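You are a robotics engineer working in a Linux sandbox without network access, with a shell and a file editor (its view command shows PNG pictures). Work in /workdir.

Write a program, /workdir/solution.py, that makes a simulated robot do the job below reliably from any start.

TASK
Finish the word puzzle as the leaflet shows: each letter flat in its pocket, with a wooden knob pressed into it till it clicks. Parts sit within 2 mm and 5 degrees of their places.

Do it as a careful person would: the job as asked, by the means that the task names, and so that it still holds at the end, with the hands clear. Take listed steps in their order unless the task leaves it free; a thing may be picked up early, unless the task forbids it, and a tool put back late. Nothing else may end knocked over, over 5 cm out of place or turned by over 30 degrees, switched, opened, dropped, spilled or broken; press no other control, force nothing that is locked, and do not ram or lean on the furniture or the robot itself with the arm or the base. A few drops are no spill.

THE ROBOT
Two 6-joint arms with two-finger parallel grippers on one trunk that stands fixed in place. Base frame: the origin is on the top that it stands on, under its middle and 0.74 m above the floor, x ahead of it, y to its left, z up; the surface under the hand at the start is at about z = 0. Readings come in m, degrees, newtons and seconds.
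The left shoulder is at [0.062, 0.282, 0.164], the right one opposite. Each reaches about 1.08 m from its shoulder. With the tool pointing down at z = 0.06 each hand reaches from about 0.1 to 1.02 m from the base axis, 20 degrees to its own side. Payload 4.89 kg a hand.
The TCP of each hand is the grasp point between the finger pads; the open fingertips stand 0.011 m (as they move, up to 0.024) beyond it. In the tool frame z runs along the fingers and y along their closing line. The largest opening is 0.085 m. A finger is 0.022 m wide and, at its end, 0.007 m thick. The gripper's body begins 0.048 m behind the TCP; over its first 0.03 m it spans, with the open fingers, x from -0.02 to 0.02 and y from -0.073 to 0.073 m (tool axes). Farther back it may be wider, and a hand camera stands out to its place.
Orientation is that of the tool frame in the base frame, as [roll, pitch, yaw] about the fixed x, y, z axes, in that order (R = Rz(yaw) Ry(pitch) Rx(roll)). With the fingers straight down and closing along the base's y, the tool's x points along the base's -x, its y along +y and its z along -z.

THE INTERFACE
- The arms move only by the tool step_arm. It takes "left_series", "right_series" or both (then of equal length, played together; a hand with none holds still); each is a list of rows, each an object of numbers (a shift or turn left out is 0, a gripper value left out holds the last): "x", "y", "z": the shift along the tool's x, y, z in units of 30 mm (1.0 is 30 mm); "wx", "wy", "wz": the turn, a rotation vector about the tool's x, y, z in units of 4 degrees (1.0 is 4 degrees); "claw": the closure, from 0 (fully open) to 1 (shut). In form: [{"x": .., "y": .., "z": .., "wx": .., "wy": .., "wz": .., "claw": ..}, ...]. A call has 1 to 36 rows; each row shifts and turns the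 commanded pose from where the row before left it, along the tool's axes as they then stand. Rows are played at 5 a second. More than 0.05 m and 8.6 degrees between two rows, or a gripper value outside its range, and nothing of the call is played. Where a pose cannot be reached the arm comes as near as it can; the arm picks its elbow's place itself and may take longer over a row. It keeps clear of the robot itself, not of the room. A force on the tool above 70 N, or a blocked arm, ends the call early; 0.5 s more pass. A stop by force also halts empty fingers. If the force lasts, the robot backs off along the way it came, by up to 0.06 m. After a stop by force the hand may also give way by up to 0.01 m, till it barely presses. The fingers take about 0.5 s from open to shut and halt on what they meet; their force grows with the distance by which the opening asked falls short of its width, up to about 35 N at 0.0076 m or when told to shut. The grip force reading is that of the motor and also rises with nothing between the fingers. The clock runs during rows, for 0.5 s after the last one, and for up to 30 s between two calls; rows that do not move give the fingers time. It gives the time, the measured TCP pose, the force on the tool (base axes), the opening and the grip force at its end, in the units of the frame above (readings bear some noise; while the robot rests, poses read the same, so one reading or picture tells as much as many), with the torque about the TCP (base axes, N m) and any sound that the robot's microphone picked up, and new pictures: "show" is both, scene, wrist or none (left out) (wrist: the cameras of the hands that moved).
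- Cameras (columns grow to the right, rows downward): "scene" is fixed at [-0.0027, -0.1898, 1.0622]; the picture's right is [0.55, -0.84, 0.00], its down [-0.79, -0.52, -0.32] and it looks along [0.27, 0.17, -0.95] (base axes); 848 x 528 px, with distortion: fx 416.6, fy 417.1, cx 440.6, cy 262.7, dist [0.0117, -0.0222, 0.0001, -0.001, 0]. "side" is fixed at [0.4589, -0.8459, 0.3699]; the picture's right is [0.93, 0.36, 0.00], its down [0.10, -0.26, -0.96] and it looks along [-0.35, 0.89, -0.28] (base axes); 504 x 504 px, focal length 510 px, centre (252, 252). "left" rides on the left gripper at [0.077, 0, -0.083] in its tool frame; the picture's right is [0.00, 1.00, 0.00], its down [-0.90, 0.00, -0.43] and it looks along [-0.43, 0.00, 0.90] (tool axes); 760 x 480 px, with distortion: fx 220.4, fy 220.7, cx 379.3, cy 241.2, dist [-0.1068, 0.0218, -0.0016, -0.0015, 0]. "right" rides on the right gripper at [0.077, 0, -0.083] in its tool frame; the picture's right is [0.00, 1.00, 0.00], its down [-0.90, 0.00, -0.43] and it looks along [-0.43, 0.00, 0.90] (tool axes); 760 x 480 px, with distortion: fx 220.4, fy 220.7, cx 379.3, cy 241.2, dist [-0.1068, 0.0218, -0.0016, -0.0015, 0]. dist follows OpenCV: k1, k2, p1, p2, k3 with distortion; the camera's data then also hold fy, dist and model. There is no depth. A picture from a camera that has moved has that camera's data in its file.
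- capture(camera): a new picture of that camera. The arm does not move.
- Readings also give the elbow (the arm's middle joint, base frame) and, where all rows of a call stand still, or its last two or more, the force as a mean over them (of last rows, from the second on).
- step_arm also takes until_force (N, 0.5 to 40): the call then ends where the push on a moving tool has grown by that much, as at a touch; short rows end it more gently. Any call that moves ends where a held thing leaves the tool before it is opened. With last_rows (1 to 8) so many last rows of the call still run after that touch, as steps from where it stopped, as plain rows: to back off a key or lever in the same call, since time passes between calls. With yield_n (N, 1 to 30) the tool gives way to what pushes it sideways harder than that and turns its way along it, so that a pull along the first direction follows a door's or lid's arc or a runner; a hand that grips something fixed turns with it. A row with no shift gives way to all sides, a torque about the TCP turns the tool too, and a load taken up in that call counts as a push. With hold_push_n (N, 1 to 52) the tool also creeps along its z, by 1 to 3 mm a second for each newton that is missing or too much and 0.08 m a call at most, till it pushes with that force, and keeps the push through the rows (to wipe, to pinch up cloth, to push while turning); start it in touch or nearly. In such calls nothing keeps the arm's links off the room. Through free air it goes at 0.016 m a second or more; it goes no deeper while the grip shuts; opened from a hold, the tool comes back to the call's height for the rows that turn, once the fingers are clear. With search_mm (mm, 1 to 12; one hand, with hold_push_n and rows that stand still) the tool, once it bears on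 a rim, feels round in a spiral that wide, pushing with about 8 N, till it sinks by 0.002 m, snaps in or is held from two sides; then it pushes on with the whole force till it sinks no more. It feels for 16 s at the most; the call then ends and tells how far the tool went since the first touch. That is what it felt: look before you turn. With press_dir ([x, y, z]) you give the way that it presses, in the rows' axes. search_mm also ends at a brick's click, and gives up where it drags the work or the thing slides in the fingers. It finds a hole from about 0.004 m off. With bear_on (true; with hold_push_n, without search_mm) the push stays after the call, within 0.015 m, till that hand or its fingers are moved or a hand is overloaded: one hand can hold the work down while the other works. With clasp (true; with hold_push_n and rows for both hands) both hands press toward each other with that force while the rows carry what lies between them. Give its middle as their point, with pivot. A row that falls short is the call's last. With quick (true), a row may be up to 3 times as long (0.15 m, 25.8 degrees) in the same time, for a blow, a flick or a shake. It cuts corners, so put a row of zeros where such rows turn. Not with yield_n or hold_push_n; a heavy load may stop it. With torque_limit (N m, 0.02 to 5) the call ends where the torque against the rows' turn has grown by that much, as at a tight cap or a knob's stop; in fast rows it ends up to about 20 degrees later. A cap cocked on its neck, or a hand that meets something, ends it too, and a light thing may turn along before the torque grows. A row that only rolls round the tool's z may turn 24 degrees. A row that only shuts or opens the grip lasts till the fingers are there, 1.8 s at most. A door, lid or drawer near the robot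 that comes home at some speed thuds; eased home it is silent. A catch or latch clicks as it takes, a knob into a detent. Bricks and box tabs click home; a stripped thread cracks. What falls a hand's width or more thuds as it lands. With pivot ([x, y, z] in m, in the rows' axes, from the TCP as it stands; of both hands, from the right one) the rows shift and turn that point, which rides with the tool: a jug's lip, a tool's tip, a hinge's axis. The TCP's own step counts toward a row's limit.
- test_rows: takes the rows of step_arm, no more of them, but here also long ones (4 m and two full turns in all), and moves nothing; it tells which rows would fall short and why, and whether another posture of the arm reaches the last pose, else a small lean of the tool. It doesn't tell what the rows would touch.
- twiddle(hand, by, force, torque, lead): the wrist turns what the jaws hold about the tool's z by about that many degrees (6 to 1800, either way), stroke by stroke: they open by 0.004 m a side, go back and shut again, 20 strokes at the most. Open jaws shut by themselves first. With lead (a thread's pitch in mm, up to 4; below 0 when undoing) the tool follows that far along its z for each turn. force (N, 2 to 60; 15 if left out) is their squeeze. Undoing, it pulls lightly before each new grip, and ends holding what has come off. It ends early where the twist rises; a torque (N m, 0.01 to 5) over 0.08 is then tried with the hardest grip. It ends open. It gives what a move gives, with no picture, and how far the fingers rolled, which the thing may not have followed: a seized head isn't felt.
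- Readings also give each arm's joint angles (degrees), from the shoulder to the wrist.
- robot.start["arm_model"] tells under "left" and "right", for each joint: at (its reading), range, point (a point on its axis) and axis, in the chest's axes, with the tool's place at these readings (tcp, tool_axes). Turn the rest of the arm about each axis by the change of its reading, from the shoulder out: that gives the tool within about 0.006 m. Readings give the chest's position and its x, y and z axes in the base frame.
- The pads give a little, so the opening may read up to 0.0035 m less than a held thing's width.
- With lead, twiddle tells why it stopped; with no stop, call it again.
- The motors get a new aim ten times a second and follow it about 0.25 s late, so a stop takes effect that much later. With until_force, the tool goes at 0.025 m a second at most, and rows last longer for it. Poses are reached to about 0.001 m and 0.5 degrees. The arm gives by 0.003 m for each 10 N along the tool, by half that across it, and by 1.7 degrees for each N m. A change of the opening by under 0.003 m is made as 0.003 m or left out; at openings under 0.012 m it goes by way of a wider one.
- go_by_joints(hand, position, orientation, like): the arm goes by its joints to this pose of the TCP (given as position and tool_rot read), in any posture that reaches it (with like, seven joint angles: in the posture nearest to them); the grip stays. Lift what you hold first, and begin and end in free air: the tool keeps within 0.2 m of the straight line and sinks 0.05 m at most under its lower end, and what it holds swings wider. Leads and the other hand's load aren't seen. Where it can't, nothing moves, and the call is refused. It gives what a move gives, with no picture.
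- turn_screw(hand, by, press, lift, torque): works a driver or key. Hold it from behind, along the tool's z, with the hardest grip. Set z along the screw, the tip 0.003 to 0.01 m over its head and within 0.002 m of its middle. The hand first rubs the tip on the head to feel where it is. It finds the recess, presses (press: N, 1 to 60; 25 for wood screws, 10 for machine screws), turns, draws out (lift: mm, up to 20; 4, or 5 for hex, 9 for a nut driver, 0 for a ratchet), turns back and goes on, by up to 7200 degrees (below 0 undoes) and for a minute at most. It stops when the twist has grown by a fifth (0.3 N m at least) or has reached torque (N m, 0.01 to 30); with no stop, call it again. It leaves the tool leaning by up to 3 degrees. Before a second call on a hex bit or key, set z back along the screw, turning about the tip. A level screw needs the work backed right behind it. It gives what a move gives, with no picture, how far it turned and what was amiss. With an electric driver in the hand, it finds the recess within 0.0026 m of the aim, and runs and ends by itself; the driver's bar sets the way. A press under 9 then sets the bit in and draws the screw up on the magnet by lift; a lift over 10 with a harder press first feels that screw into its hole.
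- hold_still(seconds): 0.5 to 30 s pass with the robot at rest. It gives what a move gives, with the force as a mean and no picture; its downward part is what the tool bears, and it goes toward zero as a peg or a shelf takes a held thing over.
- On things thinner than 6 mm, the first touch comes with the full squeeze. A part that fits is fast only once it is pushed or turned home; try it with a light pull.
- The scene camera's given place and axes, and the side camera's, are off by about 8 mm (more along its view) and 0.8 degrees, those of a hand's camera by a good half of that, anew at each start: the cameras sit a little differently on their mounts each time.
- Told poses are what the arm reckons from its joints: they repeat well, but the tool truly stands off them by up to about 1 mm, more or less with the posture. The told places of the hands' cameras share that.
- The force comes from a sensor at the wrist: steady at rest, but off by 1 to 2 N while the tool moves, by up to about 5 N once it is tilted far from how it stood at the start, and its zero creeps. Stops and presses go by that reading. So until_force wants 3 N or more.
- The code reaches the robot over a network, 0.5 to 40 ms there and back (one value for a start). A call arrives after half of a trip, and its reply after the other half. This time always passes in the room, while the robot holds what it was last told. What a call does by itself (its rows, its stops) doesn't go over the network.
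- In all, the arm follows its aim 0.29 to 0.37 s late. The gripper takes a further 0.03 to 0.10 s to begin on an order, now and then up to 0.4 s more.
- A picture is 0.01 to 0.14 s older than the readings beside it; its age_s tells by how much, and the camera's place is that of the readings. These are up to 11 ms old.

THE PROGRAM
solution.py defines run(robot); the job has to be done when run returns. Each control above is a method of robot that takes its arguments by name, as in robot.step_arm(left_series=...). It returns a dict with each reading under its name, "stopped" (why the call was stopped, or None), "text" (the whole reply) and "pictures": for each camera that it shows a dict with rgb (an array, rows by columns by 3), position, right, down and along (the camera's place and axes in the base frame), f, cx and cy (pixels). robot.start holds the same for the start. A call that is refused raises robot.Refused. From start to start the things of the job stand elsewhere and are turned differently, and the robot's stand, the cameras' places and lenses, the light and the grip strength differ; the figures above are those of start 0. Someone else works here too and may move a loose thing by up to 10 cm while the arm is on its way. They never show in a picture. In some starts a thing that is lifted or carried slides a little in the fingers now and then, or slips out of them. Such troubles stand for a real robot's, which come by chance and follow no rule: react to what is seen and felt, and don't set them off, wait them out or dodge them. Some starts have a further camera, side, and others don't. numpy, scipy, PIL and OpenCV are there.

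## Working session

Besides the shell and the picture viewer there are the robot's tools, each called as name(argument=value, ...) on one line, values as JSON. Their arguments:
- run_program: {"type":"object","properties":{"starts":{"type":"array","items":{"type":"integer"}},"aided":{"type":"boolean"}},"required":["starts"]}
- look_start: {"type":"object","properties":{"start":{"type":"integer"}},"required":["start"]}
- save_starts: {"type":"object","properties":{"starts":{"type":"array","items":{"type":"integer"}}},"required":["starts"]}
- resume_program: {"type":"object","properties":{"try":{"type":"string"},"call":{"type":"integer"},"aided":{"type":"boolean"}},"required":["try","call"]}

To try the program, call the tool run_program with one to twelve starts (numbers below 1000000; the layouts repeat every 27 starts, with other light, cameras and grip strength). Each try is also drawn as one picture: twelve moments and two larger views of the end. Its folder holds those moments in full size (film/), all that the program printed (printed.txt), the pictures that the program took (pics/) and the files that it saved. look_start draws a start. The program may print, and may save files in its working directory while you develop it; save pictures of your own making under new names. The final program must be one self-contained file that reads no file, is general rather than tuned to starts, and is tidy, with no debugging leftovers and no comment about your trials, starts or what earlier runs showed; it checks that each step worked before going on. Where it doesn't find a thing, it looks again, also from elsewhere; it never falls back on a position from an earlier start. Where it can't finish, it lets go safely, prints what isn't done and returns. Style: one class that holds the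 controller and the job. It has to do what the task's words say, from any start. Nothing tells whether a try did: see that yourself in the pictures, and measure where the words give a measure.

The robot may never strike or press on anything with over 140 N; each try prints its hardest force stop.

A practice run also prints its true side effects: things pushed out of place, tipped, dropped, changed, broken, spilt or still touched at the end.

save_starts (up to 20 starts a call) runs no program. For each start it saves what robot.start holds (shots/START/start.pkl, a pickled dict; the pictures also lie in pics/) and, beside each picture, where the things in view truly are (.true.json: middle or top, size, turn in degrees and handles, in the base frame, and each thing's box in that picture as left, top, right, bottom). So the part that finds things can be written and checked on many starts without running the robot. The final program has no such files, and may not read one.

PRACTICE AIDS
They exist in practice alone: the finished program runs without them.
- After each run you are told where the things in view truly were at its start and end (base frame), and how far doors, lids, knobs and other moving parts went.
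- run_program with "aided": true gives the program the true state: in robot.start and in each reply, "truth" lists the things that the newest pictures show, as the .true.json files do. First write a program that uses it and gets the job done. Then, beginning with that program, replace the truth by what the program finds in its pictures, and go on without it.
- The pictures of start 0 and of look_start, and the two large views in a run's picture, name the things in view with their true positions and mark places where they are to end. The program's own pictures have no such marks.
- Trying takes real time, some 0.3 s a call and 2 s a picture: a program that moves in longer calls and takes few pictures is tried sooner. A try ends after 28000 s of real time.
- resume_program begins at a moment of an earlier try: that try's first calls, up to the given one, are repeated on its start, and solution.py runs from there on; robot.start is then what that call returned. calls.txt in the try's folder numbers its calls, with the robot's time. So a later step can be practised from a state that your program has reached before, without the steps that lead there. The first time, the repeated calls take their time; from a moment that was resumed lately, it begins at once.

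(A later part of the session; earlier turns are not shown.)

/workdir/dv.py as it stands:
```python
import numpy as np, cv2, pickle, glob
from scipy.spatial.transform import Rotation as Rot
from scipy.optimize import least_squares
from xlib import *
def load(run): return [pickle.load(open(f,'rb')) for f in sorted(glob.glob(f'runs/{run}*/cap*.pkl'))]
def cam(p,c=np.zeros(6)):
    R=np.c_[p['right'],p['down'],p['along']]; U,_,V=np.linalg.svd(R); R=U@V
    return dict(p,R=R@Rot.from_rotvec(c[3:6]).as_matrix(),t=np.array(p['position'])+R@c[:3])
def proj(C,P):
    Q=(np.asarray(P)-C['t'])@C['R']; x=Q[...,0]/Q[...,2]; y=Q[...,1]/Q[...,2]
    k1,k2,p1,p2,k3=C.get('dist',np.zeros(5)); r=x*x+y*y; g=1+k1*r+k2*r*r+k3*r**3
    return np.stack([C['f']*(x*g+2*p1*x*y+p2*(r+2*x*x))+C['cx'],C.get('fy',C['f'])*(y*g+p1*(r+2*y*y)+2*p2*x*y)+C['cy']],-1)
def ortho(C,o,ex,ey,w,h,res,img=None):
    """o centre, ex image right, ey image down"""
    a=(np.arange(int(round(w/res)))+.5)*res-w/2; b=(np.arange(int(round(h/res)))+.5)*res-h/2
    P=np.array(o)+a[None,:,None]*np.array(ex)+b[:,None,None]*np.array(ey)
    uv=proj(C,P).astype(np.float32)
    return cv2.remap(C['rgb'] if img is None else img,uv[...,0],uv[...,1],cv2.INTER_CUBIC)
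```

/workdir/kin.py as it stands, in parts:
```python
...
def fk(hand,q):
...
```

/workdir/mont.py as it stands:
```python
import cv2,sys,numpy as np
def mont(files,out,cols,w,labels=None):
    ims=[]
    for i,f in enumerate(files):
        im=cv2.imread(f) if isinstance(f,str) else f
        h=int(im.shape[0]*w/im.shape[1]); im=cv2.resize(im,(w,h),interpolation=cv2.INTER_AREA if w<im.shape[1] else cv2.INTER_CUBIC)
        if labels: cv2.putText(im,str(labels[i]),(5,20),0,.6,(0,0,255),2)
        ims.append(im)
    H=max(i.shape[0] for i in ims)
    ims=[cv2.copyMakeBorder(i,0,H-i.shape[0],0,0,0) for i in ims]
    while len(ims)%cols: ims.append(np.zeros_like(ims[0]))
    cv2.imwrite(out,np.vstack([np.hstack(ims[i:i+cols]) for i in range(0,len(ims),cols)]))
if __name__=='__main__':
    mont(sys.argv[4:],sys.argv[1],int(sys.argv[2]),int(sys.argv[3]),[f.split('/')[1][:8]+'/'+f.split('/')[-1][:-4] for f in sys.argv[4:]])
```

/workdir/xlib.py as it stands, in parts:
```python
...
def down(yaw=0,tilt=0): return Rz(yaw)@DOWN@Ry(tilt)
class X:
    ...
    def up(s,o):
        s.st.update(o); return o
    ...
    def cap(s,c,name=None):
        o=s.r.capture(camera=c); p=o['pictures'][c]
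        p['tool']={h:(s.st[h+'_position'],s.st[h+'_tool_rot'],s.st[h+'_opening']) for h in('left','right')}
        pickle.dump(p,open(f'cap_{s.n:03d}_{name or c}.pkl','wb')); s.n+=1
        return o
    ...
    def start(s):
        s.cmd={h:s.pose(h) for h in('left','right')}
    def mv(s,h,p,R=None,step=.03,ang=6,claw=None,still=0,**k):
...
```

resume_program(try="007_start1", call=36, aided=true)

```text
start 1: the program ran to its end; ended at 110 s after 64 calls; force stops 0; side effects: puzzle p knob is still touched; picture: runs/009_start1/film.png
truly, at the start (base frame, m): red letter middle [0.113, -0.002, 0.006], turned 92.0 degrees; yellow letter middle [0.456, 0.186, 0.006], turned 177.0 degrees; green letter middle [0.445, 0.444, 0.006], turned 171.0 degrees; blue letter middle [0.342, -0.01, 0.006], turned -152.0 degrees; wooden knob middle [0.23, 0.002, 0.006], turned -126.0 degrees; wooden knob middle [0.154, 0.325, 0.006], turned -108.0 degrees; wooden knob middle [0.243, 0.166, 0.016], turned -32.0 degrees; wooden knob middle [0.271, 0.448, 0.006], turned -148.0 degrees; leaflet middle [0.629, 0.234, 0.133], turned -98.0 degrees; knob block middle [0.385, 0.21, 0.009], turned -90.0 degrees; white supply box middle [0.35, 0.71, 0.028], turned -87.0 degrees; puzzle board middle [0.265, 0.21, 0.006], turned -90.0 degrees; brown supply box middle [0.62, 0.73, 0.05], turned -85.0 degrees; brown supply box middle [0.36, -0.29, 0.028], turned -94.0 degrees
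truly, at the end (base frame, m): red letter middle [0.113, -0.002, 0.006], turned 92.0 degrees; yellow letter middle [0.456, 0.186, 0.006], turned 177.0 degrees; green letter middle [0.445, 0.444, 0.006], turned 171.0 degrees; blue letter middle [0.265, 0.114, 0.01], turned -90.0 degrees; wooden knob middle [0.265, 0.114, 0.024], turned -104.0 degrees; wooden knob middle [0.154, 0.325, 0.006], turned -108.0 degrees; wooden knob middle [0.273, 0.178, 0.012], turned -160.0 degrees; wooden knob middle [0.271, 0.448, 0.006], turned -148.0 degrees; knob block middle [0.385, 0.21, 0.009], turned -90.0 degrees; puzzle board middle [0.265, 0.21, 0.005], turned -90.0 degrees; leaflet middle [0.629, 0.234, 0.133], turned -98.0 degrees; brown supply box middle [0.36, -0.29, 0.028], turned -94.0 degrees
 [0.256, 0.1012, 0.0519] [179.8, 31.2, -120.1] err [ 0.  -1.5  6.9] F [0.0, 0.0, 0.2] T [0.05, -0.14, -0.04] w 0.0144 41.8 stopped in row 4 (right hand): the force on the tool changed 
sd 3 right [0.2557, 0.1013, 0.0524] [-179.8, 31.2, -120.1] err [ 0.6 -1.9  7.4] F [0.4, -0.2, -0.5] T [0.0, -0.21, -0.1] w 0.0144 42.2 stopped in row 4 (right hand): the force on the tool changed 
right [0.2571, 0.1008, 0.0577] [-179.9, 31.2, -120.1] err [-0.6 -0.9  0.7] F [-0.9, 0.1, -1.1] T [0.06, -0.15, -0.09] w 0.0144 41.6  
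right [0.2572, 0.1011, 0.0551] [-179.9, 31.2, -120.1] err [-0.5 -0.6 10.1] F [-1.1, 0.1, -0.7] T [0.03, -0.12, -0.06] w 0.0144 41.7 stopped in row 4 (right hand): the force on the tool changed 
   TRUE wooden knob [0.265, 0.114, 0.032] -104.0 2
right [0.2568, 0.1003, 0.0512] [-179.9, 31.5, -120.1] F [-1.4, -0.6, 6.8] T [0.08, -0.14, -0.05] w 0.0144 42.0  
   TRUE wooden knob [0.264, 0.113, 0.029] -104.0 2
claw 0.65 0.0304 0.0 None
   TRUE wooden knob [0.264, 0.113, 0.029] -104.0 2
right [0.2584, 0.1019, 0.1045] [-179.8, 31.1, -120.1] err [ 0.7  0.2 -2.5] F [-0.6, 0.2, -0.9] T [0.06, -0.11, -0.07] w 0.0304 0.2  
   TRUE wooden knob [0.264, 0.113, 0.029] -104.0 2
right [0.2665, 0.1159, 0.0823] [179.8, -0.8, -119.9] err [ 0.7  0.8 -2.7] F [0.0, -0.2, 0.2] T [0.02, 0.0, 0.01] w 0.0 30.6  
right [0.2666, 0.116, 0.0674] [179.8, -0.8, -119.9] err [ 0.8  0.9 17.4] F [0.0, 0.2, 0.9] T [0.01, 0.01, 0.02] w 0.0 32.0 stopped in row 10 (right hand): the force on the tool change 
   TRUE wooden knob [0.264, 0.113, 0.029] -104.0 2
right [0.2667, 0.1159, 0.0673] [179.8, -0.7, -119.9] 6 F [-0.4, -0.7, 5.4] T [0.01, 0.02, 0.02] w 0.0 31.7  
right [0.2663, 0.1161, 0.0671] [179.8, -0.7, -119.9] 9 F [0.2, 0.0, 7.7] T [-0.06, 0.06, 0.01] w 0.0 32.0  
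right [0.2671, 0.1163, 0.0662] [179.8, -0.7, -119.9] 12 F [-0.3, -0.8, 11.0] T [-0.03, 0.06, 0.02] w 0.0 32.0  
right [0.2671, 0.1163, 0.0651] [179.8, -0.6, -119.9] 15 F [-0.6, -0.9, 14.0] T [-0.08, 0.1, 0.0] w 0.0 31.9  
right [0.2666, 0.1159, 0.0622] [179.8, -0.6, -119.9] 18 F [-1.0, -1.7, 16.1] T [-0.13, 0.04, 0.01] w 0.0 32.6  {'heard': 'snap'}
right [0.2669, 0.1159, 0.0621] [179.8, -0.6, -119.9] 21 F [-1.8, -2.1, 21.0] T [-0.14, 0.11, 0.01] w 0.0 31.8  
right [0.2669, 0.1162, 0.062] [179.8, -0.6, -119.9] 25 F [-2.1, -3.0, 24.0] T [-0.14, 0.14, 0.0] w 0.0 31.2  
right [0.2672, 0.1167, 0.062] [179.8, -0.6, -119.9] 35 F [-3.4, -5.0, 35.8] T [-0.24, 0.19, 0.01] w 0.0 32.0  
   TRUE wooden knob [0.265, 0.114, 0.024] -104.0 2
```

```bash
cd /workdir; cat runs/009*/printed.txt | sed 's/stopped in.*//' | cut -c1-220 | head -22
```

```text
fw -3 right [0.2562, 0.0989, 0.053] [179.7, 31.1, -120.2] err [ 0.  -0.2  8. ] F [-0.5, 0.2, 0.0] T [0.06, -0.1, -0.03] w 0.0144 42.1 
fw -2 right [0.2566, 0.0998, 0.052] [179.7, 31.1, -120.2] err [-0.1 -0.2  7. ] F [-0.5, 0.3, -0.1] T [0.01, -0.12, -0.03] w 0.0144 42.1 
fw -1 right [0.257, 0.1002, 0.0523] [179.7, 31.1, -120.2] err [-0.2 -0.6  7.3] F [-0.9, 0.0, 0.1] T [0.04, -0.14, -0.04] w 0.0144 41.4 
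fw 0 right [0.2571, 0.101, 0.052] [179.7, 31.1, -120.2] err [-0.6 -0.7  7. ] F [-0.7, -0.2, -0.6] T [0.06, -0.13, -0.04] w 0.0144 41.8 
fw 1 right [0.2581, 0.1018, 0.0521] [179.7, 31.1, -120.2] err [-0.1 -0.8  7.1] F [-0.6, 0.1, -0.4] T [0.04, -0.14, -0.04] w 0.0144 41.3 
fw 2 right [0.2582, 0.1021, 0.0519] [179.7, 31.1, -120.1] err [-0.5 -1.3  6.9] F [-0.7, -0.5, -0.9] T [0.03, -0.09, -0.04] w 0.0144 41.7 
fw 3 right [0.2591, 0.1036, 0.0525] [179.7, 31.1, -120.1] err [-0.1 -0.7  7.5] F [-0.7, 0.1, -1.1] T [0.01, -0.11, -0.03] w 0.0144 41.8 
sd -3 right [0.2597, 0.0999, 0.0519] [179.7, 31.2, -120.2] err [-0.6 -0.3  6.9] F [-0.4, 1.0, 0.1] T [0.03, -0.09, -0.03] w 0.0144 42.2 
sd -2 right [0.2595, 0.0999, 0.0521] [179.7, 31.1, -120.2] err [ 0.1 -0.8  7.1] F [-0.6, 0.2, -0.9] T [0.04, -0.1, -0.04] w 0.0144 41.6 
sd -1 right [0.2587, 0.1004, 0.052] [179.7, 31.2, -120.2] err [ 0.1 -0.8  7. ] F [-0.6, 0.2, 0.2] T [0.04, -0.13, -0.03] w 0.0144 41.9 
sd 0 right [0.257, 0.101, 0.0517] [179.7, 31.1, -120.1] err [-0.7 -0.7  6.7] F [-0.5, 0.3, -0.1] T [0.01, -0.1, -0.04] w 0.0144 42.3 
sd 1 right [0.2564, 0.1011, 0.0518] [179.7, 31.1, -120.2] err [-0.4 -1.1  6.8] F [-0.4, 0.3, 0.1] T [0.06, -0.11, -0.04] w 0.0144 41.7 
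sd 2 right [0.256, 0.1012, 0.0519] [179.8, 31.2, -120.1] err [ 0.  -1.5  6.9] F [0.0, 0.0, 0.2] T [0.05, -0.14, -0.04] w 0.0144 41.8 
sd 3 right [0.2557, 0.1013, 0.0524] [-179.8, 31.2, -120.1] err [ 0.6 -1.9  7.4] F [0.4, -0.2, -0.5] T [0.0, -0.21, -0.1] w 0.0144 42.2 
right [0.2571, 0.1008, 0.0577] [-179.9, 31.2, -120.1] err [-0.6 -0.9  0.7] F [-0.9, 0.1, -1.1] T [0.06, -0.15, -0.09] w 0.0144 41.6  
right [0.2572, 0.1011, 0.0551] [-179.9, 31.2, -120.1] err [-0.5 -0.6 10.1] F [-1.1, 0.1, -0.7] T [0.03, -0.12, -0.06] w 0.0144 41.7 
   TRUE wooden knob [0.265, 0.114, 0.032] -104.0 2
right [0.2568, 0.1003, 0.0512] [-179.9, 31.5, -120.1] F [-1.4, -0.6, 6.8] T [0.08, -0.14, -0.05] w 0.0144 42.0  
   TRUE wooden knob [0.264, 0.113, 0.029] -104.0 2
claw 0.65 0.0304 0.0 None
   TRUE wooden knob [0.264, 0.113, 0.029] -104.0 2
right [0.2584, 0.1019, 0.1045] [-179.8, 31.1, -120.1] err [ 0.7  0.2 -2.5] F [-0.6, 0.2, -0.9] T [0.06, -0.11, -0.07] w 0.0304 0.2  
```

```bash
cd /workdir
ls runs; tail -5 runs/009*/printed.txt | cut -c1-150
```

```text
002_start1
004_start1
005_start1
006_start1
007_start1
008_start1
009_start1
right [0.2666, 0.1159, 0.0622] [179.8, -0.6, -119.9] 18 F [-1.0, -1.7, 16.1] T [-0.13, 0.04, 0.01] w 0.0 32.6  {'heard': 'snap'}
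right [0.2669, 0.1159, 0.0621] [179.8, -0.6, -119.9] 21 F [-1.8, -2.1, 21.0] T [-0.14, 0.11, 0.01] w 0.0 31.8  
right [0.2669, 0.1162, 0.062] [179.8, -0.6, -119.9] 25 F [-2.1, -3.0, 24.0] T [-0.14, 0.14, 0.0] w 0.0 31.2  
right [0.2672, 0.1167, 0.062] [179.8, -0.6, -119.9] 35 F [-3.4, -5.0, 35.8] T [-0.24, 0.19, 0.01] w 0.0 32.0  
   TRUE wooden knob [0.265, 0.114, 0.024] -104.0 2
```

```bash
cd /workdir; mkdir -p src; cat > src/a_geom.py <<'E'
"""Finishes the PLAY word puzzle: each letter into its pocket, then a knob into it, as the leaflet orders."""
import itertools
from types import SimpleNamespace as Record

import cv2
import numpy as np
from scipy.spatial.transform import Rotation

MM = 1e-3
UP = np.array([0.0, 0.0, 1.0])


# ---------------------------------------------------------------- geometry

def unit(v):
    v = np.asarray(v, float)
    return v / (np.linalg.norm(v, axis=-1, keepdims=True) + 1e-12)


def dot(a, b):
    return np.sum(a * b, axis=-1)


def vec(*parts):
    return np.stack(np.broadcast_arrays(*parts), axis=-1).astype(float)


def grid(*axes):
    return np.stack(np.meshgrid(*axes, indexing="ij"), -1).reshape(-1, len(axes)).astype(float)


def wrap(angle):
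    return (angle + 180.0) % 360.0 - 180.0


def heading(azimuth, dip=0.0):
    """Unit vector of an azimuth and a dip below the horizontal, in degrees."""
    a, d = np.radians(azimuth), np.radians(dip)
    return vec(np.cos(a) * np.cos(d), np.sin(a) * np.cos(d), -np.sin(d))


def azimuth_of(v):
    return np.degrees(np.arctan2(v[..., 1], v[..., 0]))


def turn_z(angle):
    return np.stack([heading(angle), heading(angle + 90.0), heading(angle, -90.0)], -1)


def tool_axes(azimuth, lean=0.0):
    """Tool frame with its camera toward an azimuth; a positive lean points the fingers that way too."""
    x, z = heading(azimuth, -lean), heading(azimuth, 90.0 - lean)
    return np.stack([x, np.cross(z, x), z], -1)


def angle_between(a, b):
    return np.degrees(Rotation.from_matrix(a.T @ b).magnitude())


def segment_gap(a0, a1, b0, b1):
    """Least distance between the segments a0-a1 and b0-b1."""
    u, v, w = a1 - a0, b1 - b0, a0 - b0
    uu, vv, uv, uw, vw = dot(u, u) + 1e-12, dot(v, v) + 1e-12, dot(u, v), dot(u, w), dot(v, w)
    s = np.clip((uv * vw - vv * uw) / (uu * vv - uv * uv + 1e-14), 0, 1)
    t = np.clip((uv * s + vw) / vv, 0, 1)
    s = np.clip((uv * t - uw) / uu, 0, 1)
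    return np.linalg.norm(w + s[..., None] * u - t[..., None] * v, axis=-1)


# ---------------------------------------------------------------- the robot

MIRROR = {"right": np.array([1.0, 1.0, 1.0]), "left": np.array([1.0, -1.0, 1.0])}
OTHER = {"right": "left", "left": "right"}
SHOULDER = np.array([0.06, -0.42, 0.164])
JOINT_LOW = np.array([-167.0, -92.0, 10.0, -62.0, 14.0, -171.0])
JOINT_HIGH = np.array([167.0, 109.0, 161.0, 269.0, 166.0, 171.0])
FULL_OPENING = 0.0852
CAMERA = np.array([0.077, 0.0, -0.083])


def arm_chain(hand, q):
    """Points and directions along an arm for joint angles q (..., 6), in the base frame."""
    q1, q2, q3, q4, q5, q6 = np.moveaxis(np.radians(q), -1, 0)[..., None]
    out, side = heading(q[..., 0]), heading(q[..., 0] + 90.0)
    upper = np.sin(q2) * out + np.cos(q2) * UP
    fore = np.sin(q2 + q3) * out + np.cos(q2 + q3) * UP
    link = np.cos(q2 + q3 - q4) * out - np.sin(q2 + q3 - q4) * UP
    z = np.cross(side, link) * np.sin(q5) + side * np.cos(q5)
    x = -link * np.cos(q6) - np.cross(z, link) * np.sin(q6)
    elbow = SHOULDER + 0.425 * upper
    wrist = elbow + 0.392 * fore
    tcp = wrist + 0.134 * side + 0.1 * link + 0.242 * z
    m = MIRROR[hand]
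    return Record(shoulder=SHOULDER * m + 0 * out, elbow=elbow * m, wrist=wrist * m, side=side * m, upper=upper * m,
                  link=link * m, p=tcp * m, R=np.stack([x * m, np.cross(z * m, x * m), z * m], -1))


def joints_for(hand, p, R):
    """Joint angles (..., 6) for tool poses, with the elbow up; NaN where out of reach or range."""
    m = MIRROR[hand]
    x, z = R[..., 0] * m, R[..., 2] * m
    w = p * m - 0.242 * z - SHOULDER
    with np.errstate(invalid="ignore", divide="ignore"):
        q1 = azimuth_of(w) - np.degrees(np.arcsin(0.134 / np.hypot(w[..., 0], w[..., 1])))
        out, side = heading(q1), heading(q1 + 90.0)
        link = unit(np.cross(z, side))
        w = w - 0.1 * link
        reach, rise = dot(w, out), w[..., 2]
        q3 = np.arccos((reach ** 2 + rise ** 2 - 0.425 ** 2 - 0.392 ** 2) / (2 * 0.425 * 0.392))
        q2 = np.arctan2(reach, rise) - np.arctan2(0.392 * np.sin(q3), 0.425 + 0.392 * np.cos(q3))
        q4 = q2 + q3 - np.arctan2(-link[..., 2], dot(link, out))
        q6 = np.arctan2(-dot(x, np.cross(z, link)), -dot(x, link))
        q = np.degrees(vec(np.radians(q1), q2, q3, q4, np.arccos(dot(z, side)), q6))
        q[..., 3] = wrap(q[..., 3] - 104.0) + 104.0
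        return np.where(np.all((q >= JOINT_LOW) & (q <= JOINT_HIGH), -1, keepdims=True), q, np.nan)


def arm_capsules(hand, q, opening):
    """The arm from its foot to its fingers as capsules: two end arrays (..., n, 3) and the radii."""
    c = arm_chain(hand, q)
    bend = c.wrist + 0.134 * c.side
    half = opening / 2

    def tool(*point):
        return c.p + c.R @ np.array(point)

    parts = [(c.shoulder - 0.12 * UP, c.shoulder + 0.019 * UP, 0.062),
             (c.shoulder + 0.038 * c.side, c.shoulder + 0.158 * c.side, 0.06),
             (c.shoulder + 0.138 * c.side, c.shoulder + 0.138 * c.side + 0.4 * c.upper, 0.05),
             (c.elbow + 0.027 * c.side, c.elbow + 0.147 * c.side, 0.055),
             (c.elbow + 0.007 * c.side, c.wrist + 0.007 * c.side, 0.038),
             (c.wrist - 0.013 * c.side, c.wrist + 0.127 * c.side, 0.04),
             (bend - 0.01 * c.link, bend + 0.11 * c.link, 0.04),
             (tool(0, 0, -0.262), tool(0, 0, -0.1), 0.04),
             (tool(0.082, -0.006, -0.094), tool(0.082, 0.006, -0.094), 0.024),
             (tool(-0.04, 0, -0.11), tool(-0.04, 0, -0.083), 0.014),
             (tool(0, -0.036 - 0.4 * half, -0.062), tool(0, 0.036 + 0.4 * half, -0.062), 0.021),
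             (tool(0, -0.02 - 0.7 * half, -0.045), tool(0, -0.004 - half, -0.005), 0.016),
             (tool(0, 0.02 + 0.7 * half, -0.045), tool(0, 0.004 + half, -0.005), 0.016)]
    return (np.stack([a for a, _, _ in parts], -2), np.stack([b for _, b, _ in parts], -2),
            np.array([r for _, _, r in parts]))


MAST = (np.array([[-0.015, 0, 0.0], [-0.11, 0.014, 0.11], [-0.11, -0.014, 0.11], [-0.02, 0, 0.11], [-0.2, 0, 0.95]]),
        np.array([[-0.015, 0, 0.05], [0.054, 0.014, 0.11], [0.054, -0.014, 0.11], [-0.18, 0, 0.95], [-0.2, 0, 1.1]]),
        np.array([0.05, 0.014, 0.014, 0.022, 0.09]))


def capsule_gaps(a, b):
    return (segment_gap(a[0][..., :, None, :], a[1][..., :, None, :], b[0][..., None, :, :], b[1][..., None, :, :])
            - a[2][:, None] - b[2])
E
cat > body.py <<'E'
import re
def run(robot):
    x=X(robot); x.start(); rng=np.random.default_rng(0)
    def jq(h): return np.delete(x.st[h+'_joint angles'],2)
    def jgo(h,q):
        q0=jq(h); n=int(np.abs(q-q0).max()/4)+1; rows=[];p0,R0=x.cmd[h]
        for t in np.linspace(0,1,n+1)[1:]:
            c=arm_chain(h,q0+(q-q0)*t); d=R0.T@(c.p-p0)/.03; w=np.degrees(Rotation.from_matrix(R0.T@c.R).as_rotvec())/4
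            rows.append(dict(x=d[0],y=d[1],z=d[2],wx=w[0],wy=w[1],wz=w[2],claw=.65)); p0,R0=c.p,c.R
        for i in range(0,len(rows),36): o=x.up(robot.step_arm(**{h+'_series':rows[i:i+36]}))
        x.cmd[h]=(p0,R0); print(h,q,jq(h),o['stopped'])
    x.mv('right',[.35,-.1,.2],down(0)); x.mv('left',[.3,.12,.3],down(-90,-60),claw=0); x.cap('left'); x.mv('right',[.3,-.1,.2],down(-60));x.mv('right',[.3,-.1,.2],down(-90)); x.cap('left'); x.mv('right',[.3,-.1,.2],down(0))
    x.mv('left',[.4,.4,.35],down(0))
    jgo('left',np.array([-30,-35,100,65,90,0.])); jgo('left',np.array([-165,-35,100,65,90,0.])); x.cap('scene')
    data=[]
    def probe(h,p,R):
        p0,R0=x.cmd[h]; rv=Rotation.from_matrix(R0.T@R).as_rotvec(); mid=p+[0,0,.0]
        P=[(p0+(p-p0)*t,R0@Rotation.from_rotvec(rv*min(1,t*2)).as_matrix()) for t in np.linspace(0,1,37)]
        rows=[]
        for (a,A),(b,B) in zip(P[:-1],P[1:]):
            d=A.T@(b-a)/.03; w=np.degrees(Rotation.from_matrix(A.T@B).as_rotvec())/4
            rows.append(dict(x=d[0],y=d[1],z=d[2],wx=w[0],wy=w[1],wz=w[2]))
        o=robot.test_rows(**{h+'_series':rows}); data.append((h,P,o['text'],jq(OTHER[h])))
    for home,n,box in (([.22,-.05,.1],150,([-.02,-.14,.02],[.1,.12,.08])),([.2,.22,.1],150,([.0,.25,.02],[.22,.47,.08])),([.3,-.15,.1],70,([.05,-.35,.02],[.25,-.2,.08]))):
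        for az in (-90,0,90):
            q=joints_for('right',np.array(home),tool_axes(az-90)); jgo('right',joints_for('right',np.array(home)+[0,0,.1],tool_axes(az-90))); jgo('right',q)
            for i in range(n//3): probe('right',rng.uniform(*box),tool_axes(az-90+rng.uniform(-45,45),rng.choice([0,0,rng.uniform(-30,30)])))
            jgo('right',joints_for('right',np.array(home)+[0,0,.1],tool_axes(az-90)))
    pickle.dump(data,open('probe.pkl','wb'))
E
cat src/a_geom.py xlib.py body.py > solution.py; python3 -c "
exec(open('src/a_geom.py').read())
import kin
rng=np.random.default_rng(0)
for h in MIRROR:
    q=rng.uniform([-90,-30,30,0,30,-160],[90,50,140,170,150,160],(5,6));c=arm_chain(h,q)
    print(np.abs(c.p-[kin.fk(h,a)[0] for a in q]).max(),np.abs(c.R-[kin.fk(h,a)[1] for a in q]).max(),np.abs(joints_for(h,c.p,c.R)-q).max(1))
print(tool_axes(180),[joints_for('right',np.array(p),tool_axes(a)).round() for p in ([.22,-.05,.1],[.2,.22,.1],[.3,-.15,.1]) for a in(-180,-90,0)])"
```

```text
5.551115123125783e-17 2.7755575615628914e-16 [1.71405112e-11 2.34194886e-11 2.12203588e-11 9.52304902e-12
 1.62856395e-11]
1.1102230246251565e-16 1.1102230246251565e-16 [3.63939989e-11 1.91491267e-11 2.58211230e-11 2.24815722e-11
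 2.59205990e-11]
[[-1.00000000e+00  1.22464680e-16 -6.12323400e-17]
 [ 1.22464680e-16  1.00000000e+00  7.49879891e-33]
 [ 0.00000000e+00  0.00000000e+00 -1.00000000e+00]] [array([ 47.,  -3., 132., 129.,  90.,  47.]), array([ 47.,  -3., 132., 129.,  90., -43.]), array([  47.,   -3.,  132.,  129.,   90., -133.]), array([ 66.,  28.,  92., 120.,  90.,  66.]), array([ 66.,  28.,  92., 120.,  90., -24.]), array([  66.,   28.,   92.,  120.,   90., -114.]), array([ 27., -10., 138., 128.,  90.,  27.]), array([ 27., -10., 138., 128.,  90., -63.]), array([  27.,  -10.,  138.,  128.,   90., -153.])]
```

run_program(starts=[9], aided=true)

```text
start 9: the program ran to its end; ended at 116 s after 408 calls; force stops 0; side effects: none; picture: runs/010_start9/film.png
truly, at the start (base frame, m): red letter middle [0.091, -0.169, 0.006], turned -148.0 degrees; yellow letter middle [0.164, 0.304, 0.006], turned -176.0 degrees; green letter middle [0.385, 0.241, 0.006], turned 102.0 degrees; blue letter middle [0.426, -0.157, 0.006], turned -46.0 degrees; wooden knob middle [0.167, 0.101, 0.018], turned 101.0 degrees; wooden knob middle [0.317, -0.248, 0.006], turned -81.0 degrees; wooden knob middle [0.326, -0.184, 0.006], turned 78.0 degrees; wooden knob middle [0.344, -0.27, 0.006], turned -78.0 degrees; leaflet middle [0.555, 0.128, 0.133], turned -89.0 degrees; white supply box middle [0.56, -0.47, 0.05], turned -92.0 degrees; brown supply box middle [0.57, 0.58, 0.05], turned -85.0 degrees; brown supply box middle [0.31, -0.44, 0.028], turned -94.0 degrees; knob block middle [0.335, 0.06, 0.009], turned -90.0 degrees; white supply box middle [0.3, 0.56, 0.028], turned -87.0 degrees
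truly, at the end (base frame, m): red letter middle [0.091, -0.169, 0.006], turned -148.0 degrees; yellow letter middle [0.164, 0.304, 0.006], turned -176.0 degrees; green letter middle [0.385, 0.241, 0.006], turned 102.0 degrees; blue letter middle [0.426, -0.157, 0.006], turned -46.0 degrees; wooden knob middle [0.167, 0.101, 0.018], turned 101.0 degrees; wooden knob middle [0.317, -0.248, 0.006], turned -81.0 degrees; wooden knob middle [0.326, -0.184, 0.006], turned 78.0 degrees; wooden knob middle [0.344, -0.27, 0.006], turned -78.0 degrees; knob block middle [0.335, 0.06, 0.009], turned -90.0 degrees; puzzle board middle [0.215, 0.06, 0.006], turned -90.0 degrees; brown supply box middle [0.31, -0.44, 0.028], turned -94.0 degrees; leaflet middle [0.555, 0.128, 0.133], turned -89.0 degrees; white supply box middle [0.56, -0.47, 0.05], turned -92.0 degrees
132.26539556  128.92158723   90.
 -132.80052682] [  47.1   -3.2  132.   128.7   89.8 -132.7] None
right [  47.19947318  -11.76991948  122.39213848  110.62221901   90.
 -132.80052682] [  47.1  -11.6  122.1  110.5   89.8 -132.7] None
right [ 65.85843155  22.99054743  83.80051944 106.79106687  90.
  65.85843155] [ 65.6  22.9  83.7 106.9  89.7  65.8] None
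right [ 65.85843155  28.35031511  91.65403798 120.00435309  90.
  65.85843155] [ 65.7  28.3  91.6 120.2  89.7  65.9] None
right [ 65.85843155  22.99054743  83.80051944 106.79106687  90.
  65.85843155] [ 65.6  22.8  83.8 107.1  89.6  65.9] None
right [ 65.85843155  22.99054743  83.80051944 106.79106687  90.
 -24.14156845] [ 65.7  22.9  83.6 106.7  89.7 -24.1] None
right [ 65.85843155  28.35031511  91.65403798 120.00435309  90.
 -24.14156845] [ 65.7  28.3  91.4 119.8  89.7 -23.9] None
right [ 65.85843155  22.99054743  83.80051944 106.79106687  90.
 -24.14156845] [ 65.7  22.9  83.7 106.8  89.7 -24. ] None
right [  65.85843155   22.99054743   83.80051944  106.79106687   90.
 -114.14156845] [  65.7   23.2   83.3  106.5   89.8 -114.1] None
right [  65.85843155   28.35031511   91.65403798  120.00435309   90.
 -114.14156845] [  65.7   28.5   91.2  119.7   89.8 -114. ] None
right [  65.85843155   22.99054743   83.80051944  106.79106687   90.
 -114.14156845] [  65.7   23.    83.5  106.6   89.8 -114. ] None
right [ 26.59307685 -18.69132793 127.22239698 108.53106906  90.
  26.59307685] [ 26.4 -18.4 127.1 108.8  89.6  26.2] None
right [ 26.59307685 -10.03875364 137.88199926 127.84324562  90.
  26.59307685] [ 26.5 -10.  137.7 127.8  89.7  26.2] None
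right [ 26.59307685 -18.69132793 127.22239698 108.53106906  90.
  26.59307685] [ 26.3 -18.6 127.1 108.7  89.7  26.1] None
right [ 26.59307685 -18.69132793 127.22239698 108.53106906  90.
 -63.40692315] [ 26.4 -18.5 127.  108.5  89.7 -63.3] None
right [ 26.59307685 -10.03875364 137.88199926 127.84324562  90.
 -63.40692315] [ 26.6  -9.8 137.5 127.6  89.7 -63.1] None
right [ 26.59307685 -18.69132793 127.22239698 108.53106906  90.
 -63.40692315] [ 26.4 -18.6 127.  108.5  89.7 -63.3] None
right [  26.59307685  -18.69132793  127.22239698  108.53106906   90.
 -153.40692315] [  26.5  -18.4  127.   108.6   89.7 -153.7] None
right [  26.59307685  -10.03875364  137.88199926  127.84324562   90.
 -153.40692315] [  26.5   -9.8  137.7  127.9   89.7 -153.6] None
right [  26.59307685  -18.69132793  127.22239698  108.53106906   90.
 -153.40692315] [  26.4  -18.6  127.2  108.7   89.7 -153.6] None
```

```bash
cd /workdir; cat > an1.py <<'E'
exec(open('src/a_geom.py').read())
import pickle,re,collections
D=pickle.load(open('runs/010_start9/probe.pkl','rb'))
N=['base','sh','up','elb','fore','w1','w2','tool','cam','box','link','f1','f2']
def gaps(h,p,R,qo):
    q=joints_for(h,p,R)
    if np.isnan(q).any(): return None
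    a=arm_capsules(h,q,.03);b=arm_capsules(OTHER[h],qo,.03)
    out={}
    g=capsule_gaps(a,MAST)
    for i in range(13):
        for j in range(5): out[f'{N[i]}-mast{j}']=g[i,j]
    g=capsule_gaps(a,b)
    for i in range(13):
        for j in range(13): out[f'{N[i]}-o.{N[j]}']=g[i,j]
    g=capsule_gaps(a,a)
    for i in range(5,13):
        for j in range(3 if i<8 else 5): out[f'{N[i]}-s.{N[j]}']=g[i,j]
    k=min(out,key=out.get); return k,out[k]
bad=collections.defaultdict(list);ok=collections.defaultdict(list);why=collections.Counter()
for h,P,t,qo in D:
    m=re.search(r'\(row (\d+): ([^;]*);',t)
    n=int(m.group(1)) if m else 37
    if m:
        why[m.group(2)]+=1
        g=gaps(h,*P[n],qo)
        if g: bad[g[0]].append(round(g[1]*1e3))
    g=gaps(h,*P[n-1],qo)
    if g and g[1]<.04: ok[g[0]].append(round(g[1]*1e3))
print(why)
for k in sorted(set(bad)|set(ok)): print(k,'BAD',sorted(bad[k])[::-1][:12],'OK',sorted(ok[k])[:12])
E
python3 an1.py; cat > g1.py <<'E'
from dv import *
from mont import mont
V=load('010')
def grid(im,n):
    im=im[:,:,::-1].copy()
    for k in range(0,max(im.shape),n):
        if k<im.shape[0]: im[k,::3]=(0,0,255)
        if k<im.shape[1]: im[::3,k]=(0,0,255)
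    return im
mont([grid(ortho(cam(V[0]),[.35,-.1,.28],[1,0,0],[0,0,-1],.24,.24,.0004),50),grid(ortho(cam(V[1]),[.3,-.1,.28],[1,0,0],[0,0,-1],.24,.24,.0004),50),V[2]['rgb'][:,100:700,::-1].copy()],'v/a.png',3,600)
E
python3 g1.py
```

```text
Counter({"the arm would meet the robot's body": 165, 'the arm would meet the other arm': 78, 'joint 6 at its end (1 is at the shoulder)': 7})
box-mast0 BAD [] OK [36]
box-mast1 BAD [] OK [-20, -19]
box-mast2 BAD [1, -12] OK [-10, -4, 2, 11, 13, 35, 39]
box-o.base BAD [21, 20, 19, 19, 16, 16, 16, 16, 16, 15, 15, 15] OK [14, 17, 17, 18, 18, 18, 18, 18, 20, 20, 20, 20]
box-s.sh BAD [24, 22] OK [29, 30]
cam-mast1 BAD [-13, -31] OK [-29, -12, -9, -4, 0, 5, 25, 40]
cam-mast2 BAD [-12, -21, -21, -25] OK [-23, -19, -17, -10, -2, -2, 33, 35, 38]
cam-mast3 BAD [-2, -4, -5, -6, -7, -9, -10, -10, -12, -15] OK [-9, -9, -6, -6, -4, -4, -1, 0, 1, 3, 3, 31]
cam-o.base BAD [24, 11, 10, 9, 3, 3, 0, 0, -1, -3, -5, -6] OK [-5, -4, -1, -1, 0, 1, 2, 2, 3, 5, 6, 12]
cam-s.sh BAD [31, 26, 17, 15, 9, 9, 9, 8, 7, 7, 7, 5] OK [0, 3, 5, 5, 9, 10, 11, 12, 12, 12, 13, 13]
f1-mast1 BAD [-19, -22] OK [-19, -15, -2]
f1-mast2 BAD [7, -10, -22, -28] OK [-30, -24, -13, 11]
f1-o.base BAD [39, 37, 35] OK [40]
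f2-mast0 BAD [] OK [20, 22, 28]
f2-mast1 BAD [-21, -22] OK [-29, -23, -19, -15]
f2-mast2 BAD [-17, -18, -19, -23, -23, -24, -24, -24, -25, -28] OK [-30, -26, -25, -24, -23, -22, -21, -20, -19, -19, -18, -15]
f2-o.base BAD [43] OK []
link-mast0 BAD [] OK [13]
link-mast1 BAD [3, 0, -11, -15, -16, -17, -21, -23, -24, -28, -28, -30] OK [-31, -27, -25, -23, -22, -22, -21, -17, -16, -16, -15, -14]
link-mast2 BAD [1, -2, -5, -7, -8, -10, -12, -14, -16, -18, -20, -25] OK [-34, -32, -30, -27, -27, -25, -24, -21, -17, -13, -13, -13]
link-o.base BAD [35, 33, 32, 31, 30, 30, 28, 27, 26, 25, 25, 22] OK [14, 16, 16, 17, 17, 17, 17, 17, 18, 18, 18, 18]
link-s.sh BAD [31, 26, 26, 25, 25, 20] OK [32, 33, 34, 34, 36, 37]
tool-mast1 BAD [-21] OK [-19]
tool-mast2 BAD [-9, -31] OK [-27]
tool-o.base BAD [13] OK [16, 22]
tool-o.up BAD [-5] OK [5]
w1-s.base BAD [34, 34, 34, 34, 33, 33, 33, 33, 32, 32, 32, 32] OK [29, 32, 32, 33, 34, 34, 35, 35, 35, 35, 35, 36]
w2-mast3 BAD [15, 2, -1, -2, -3, -3, -3, -4] OK [1, 2, 3, 3, 3, 5, 6, 7, 18, 36]
w2-o.up BAD [4, -10] OK [-5, 9, 25, 26, 37]
```

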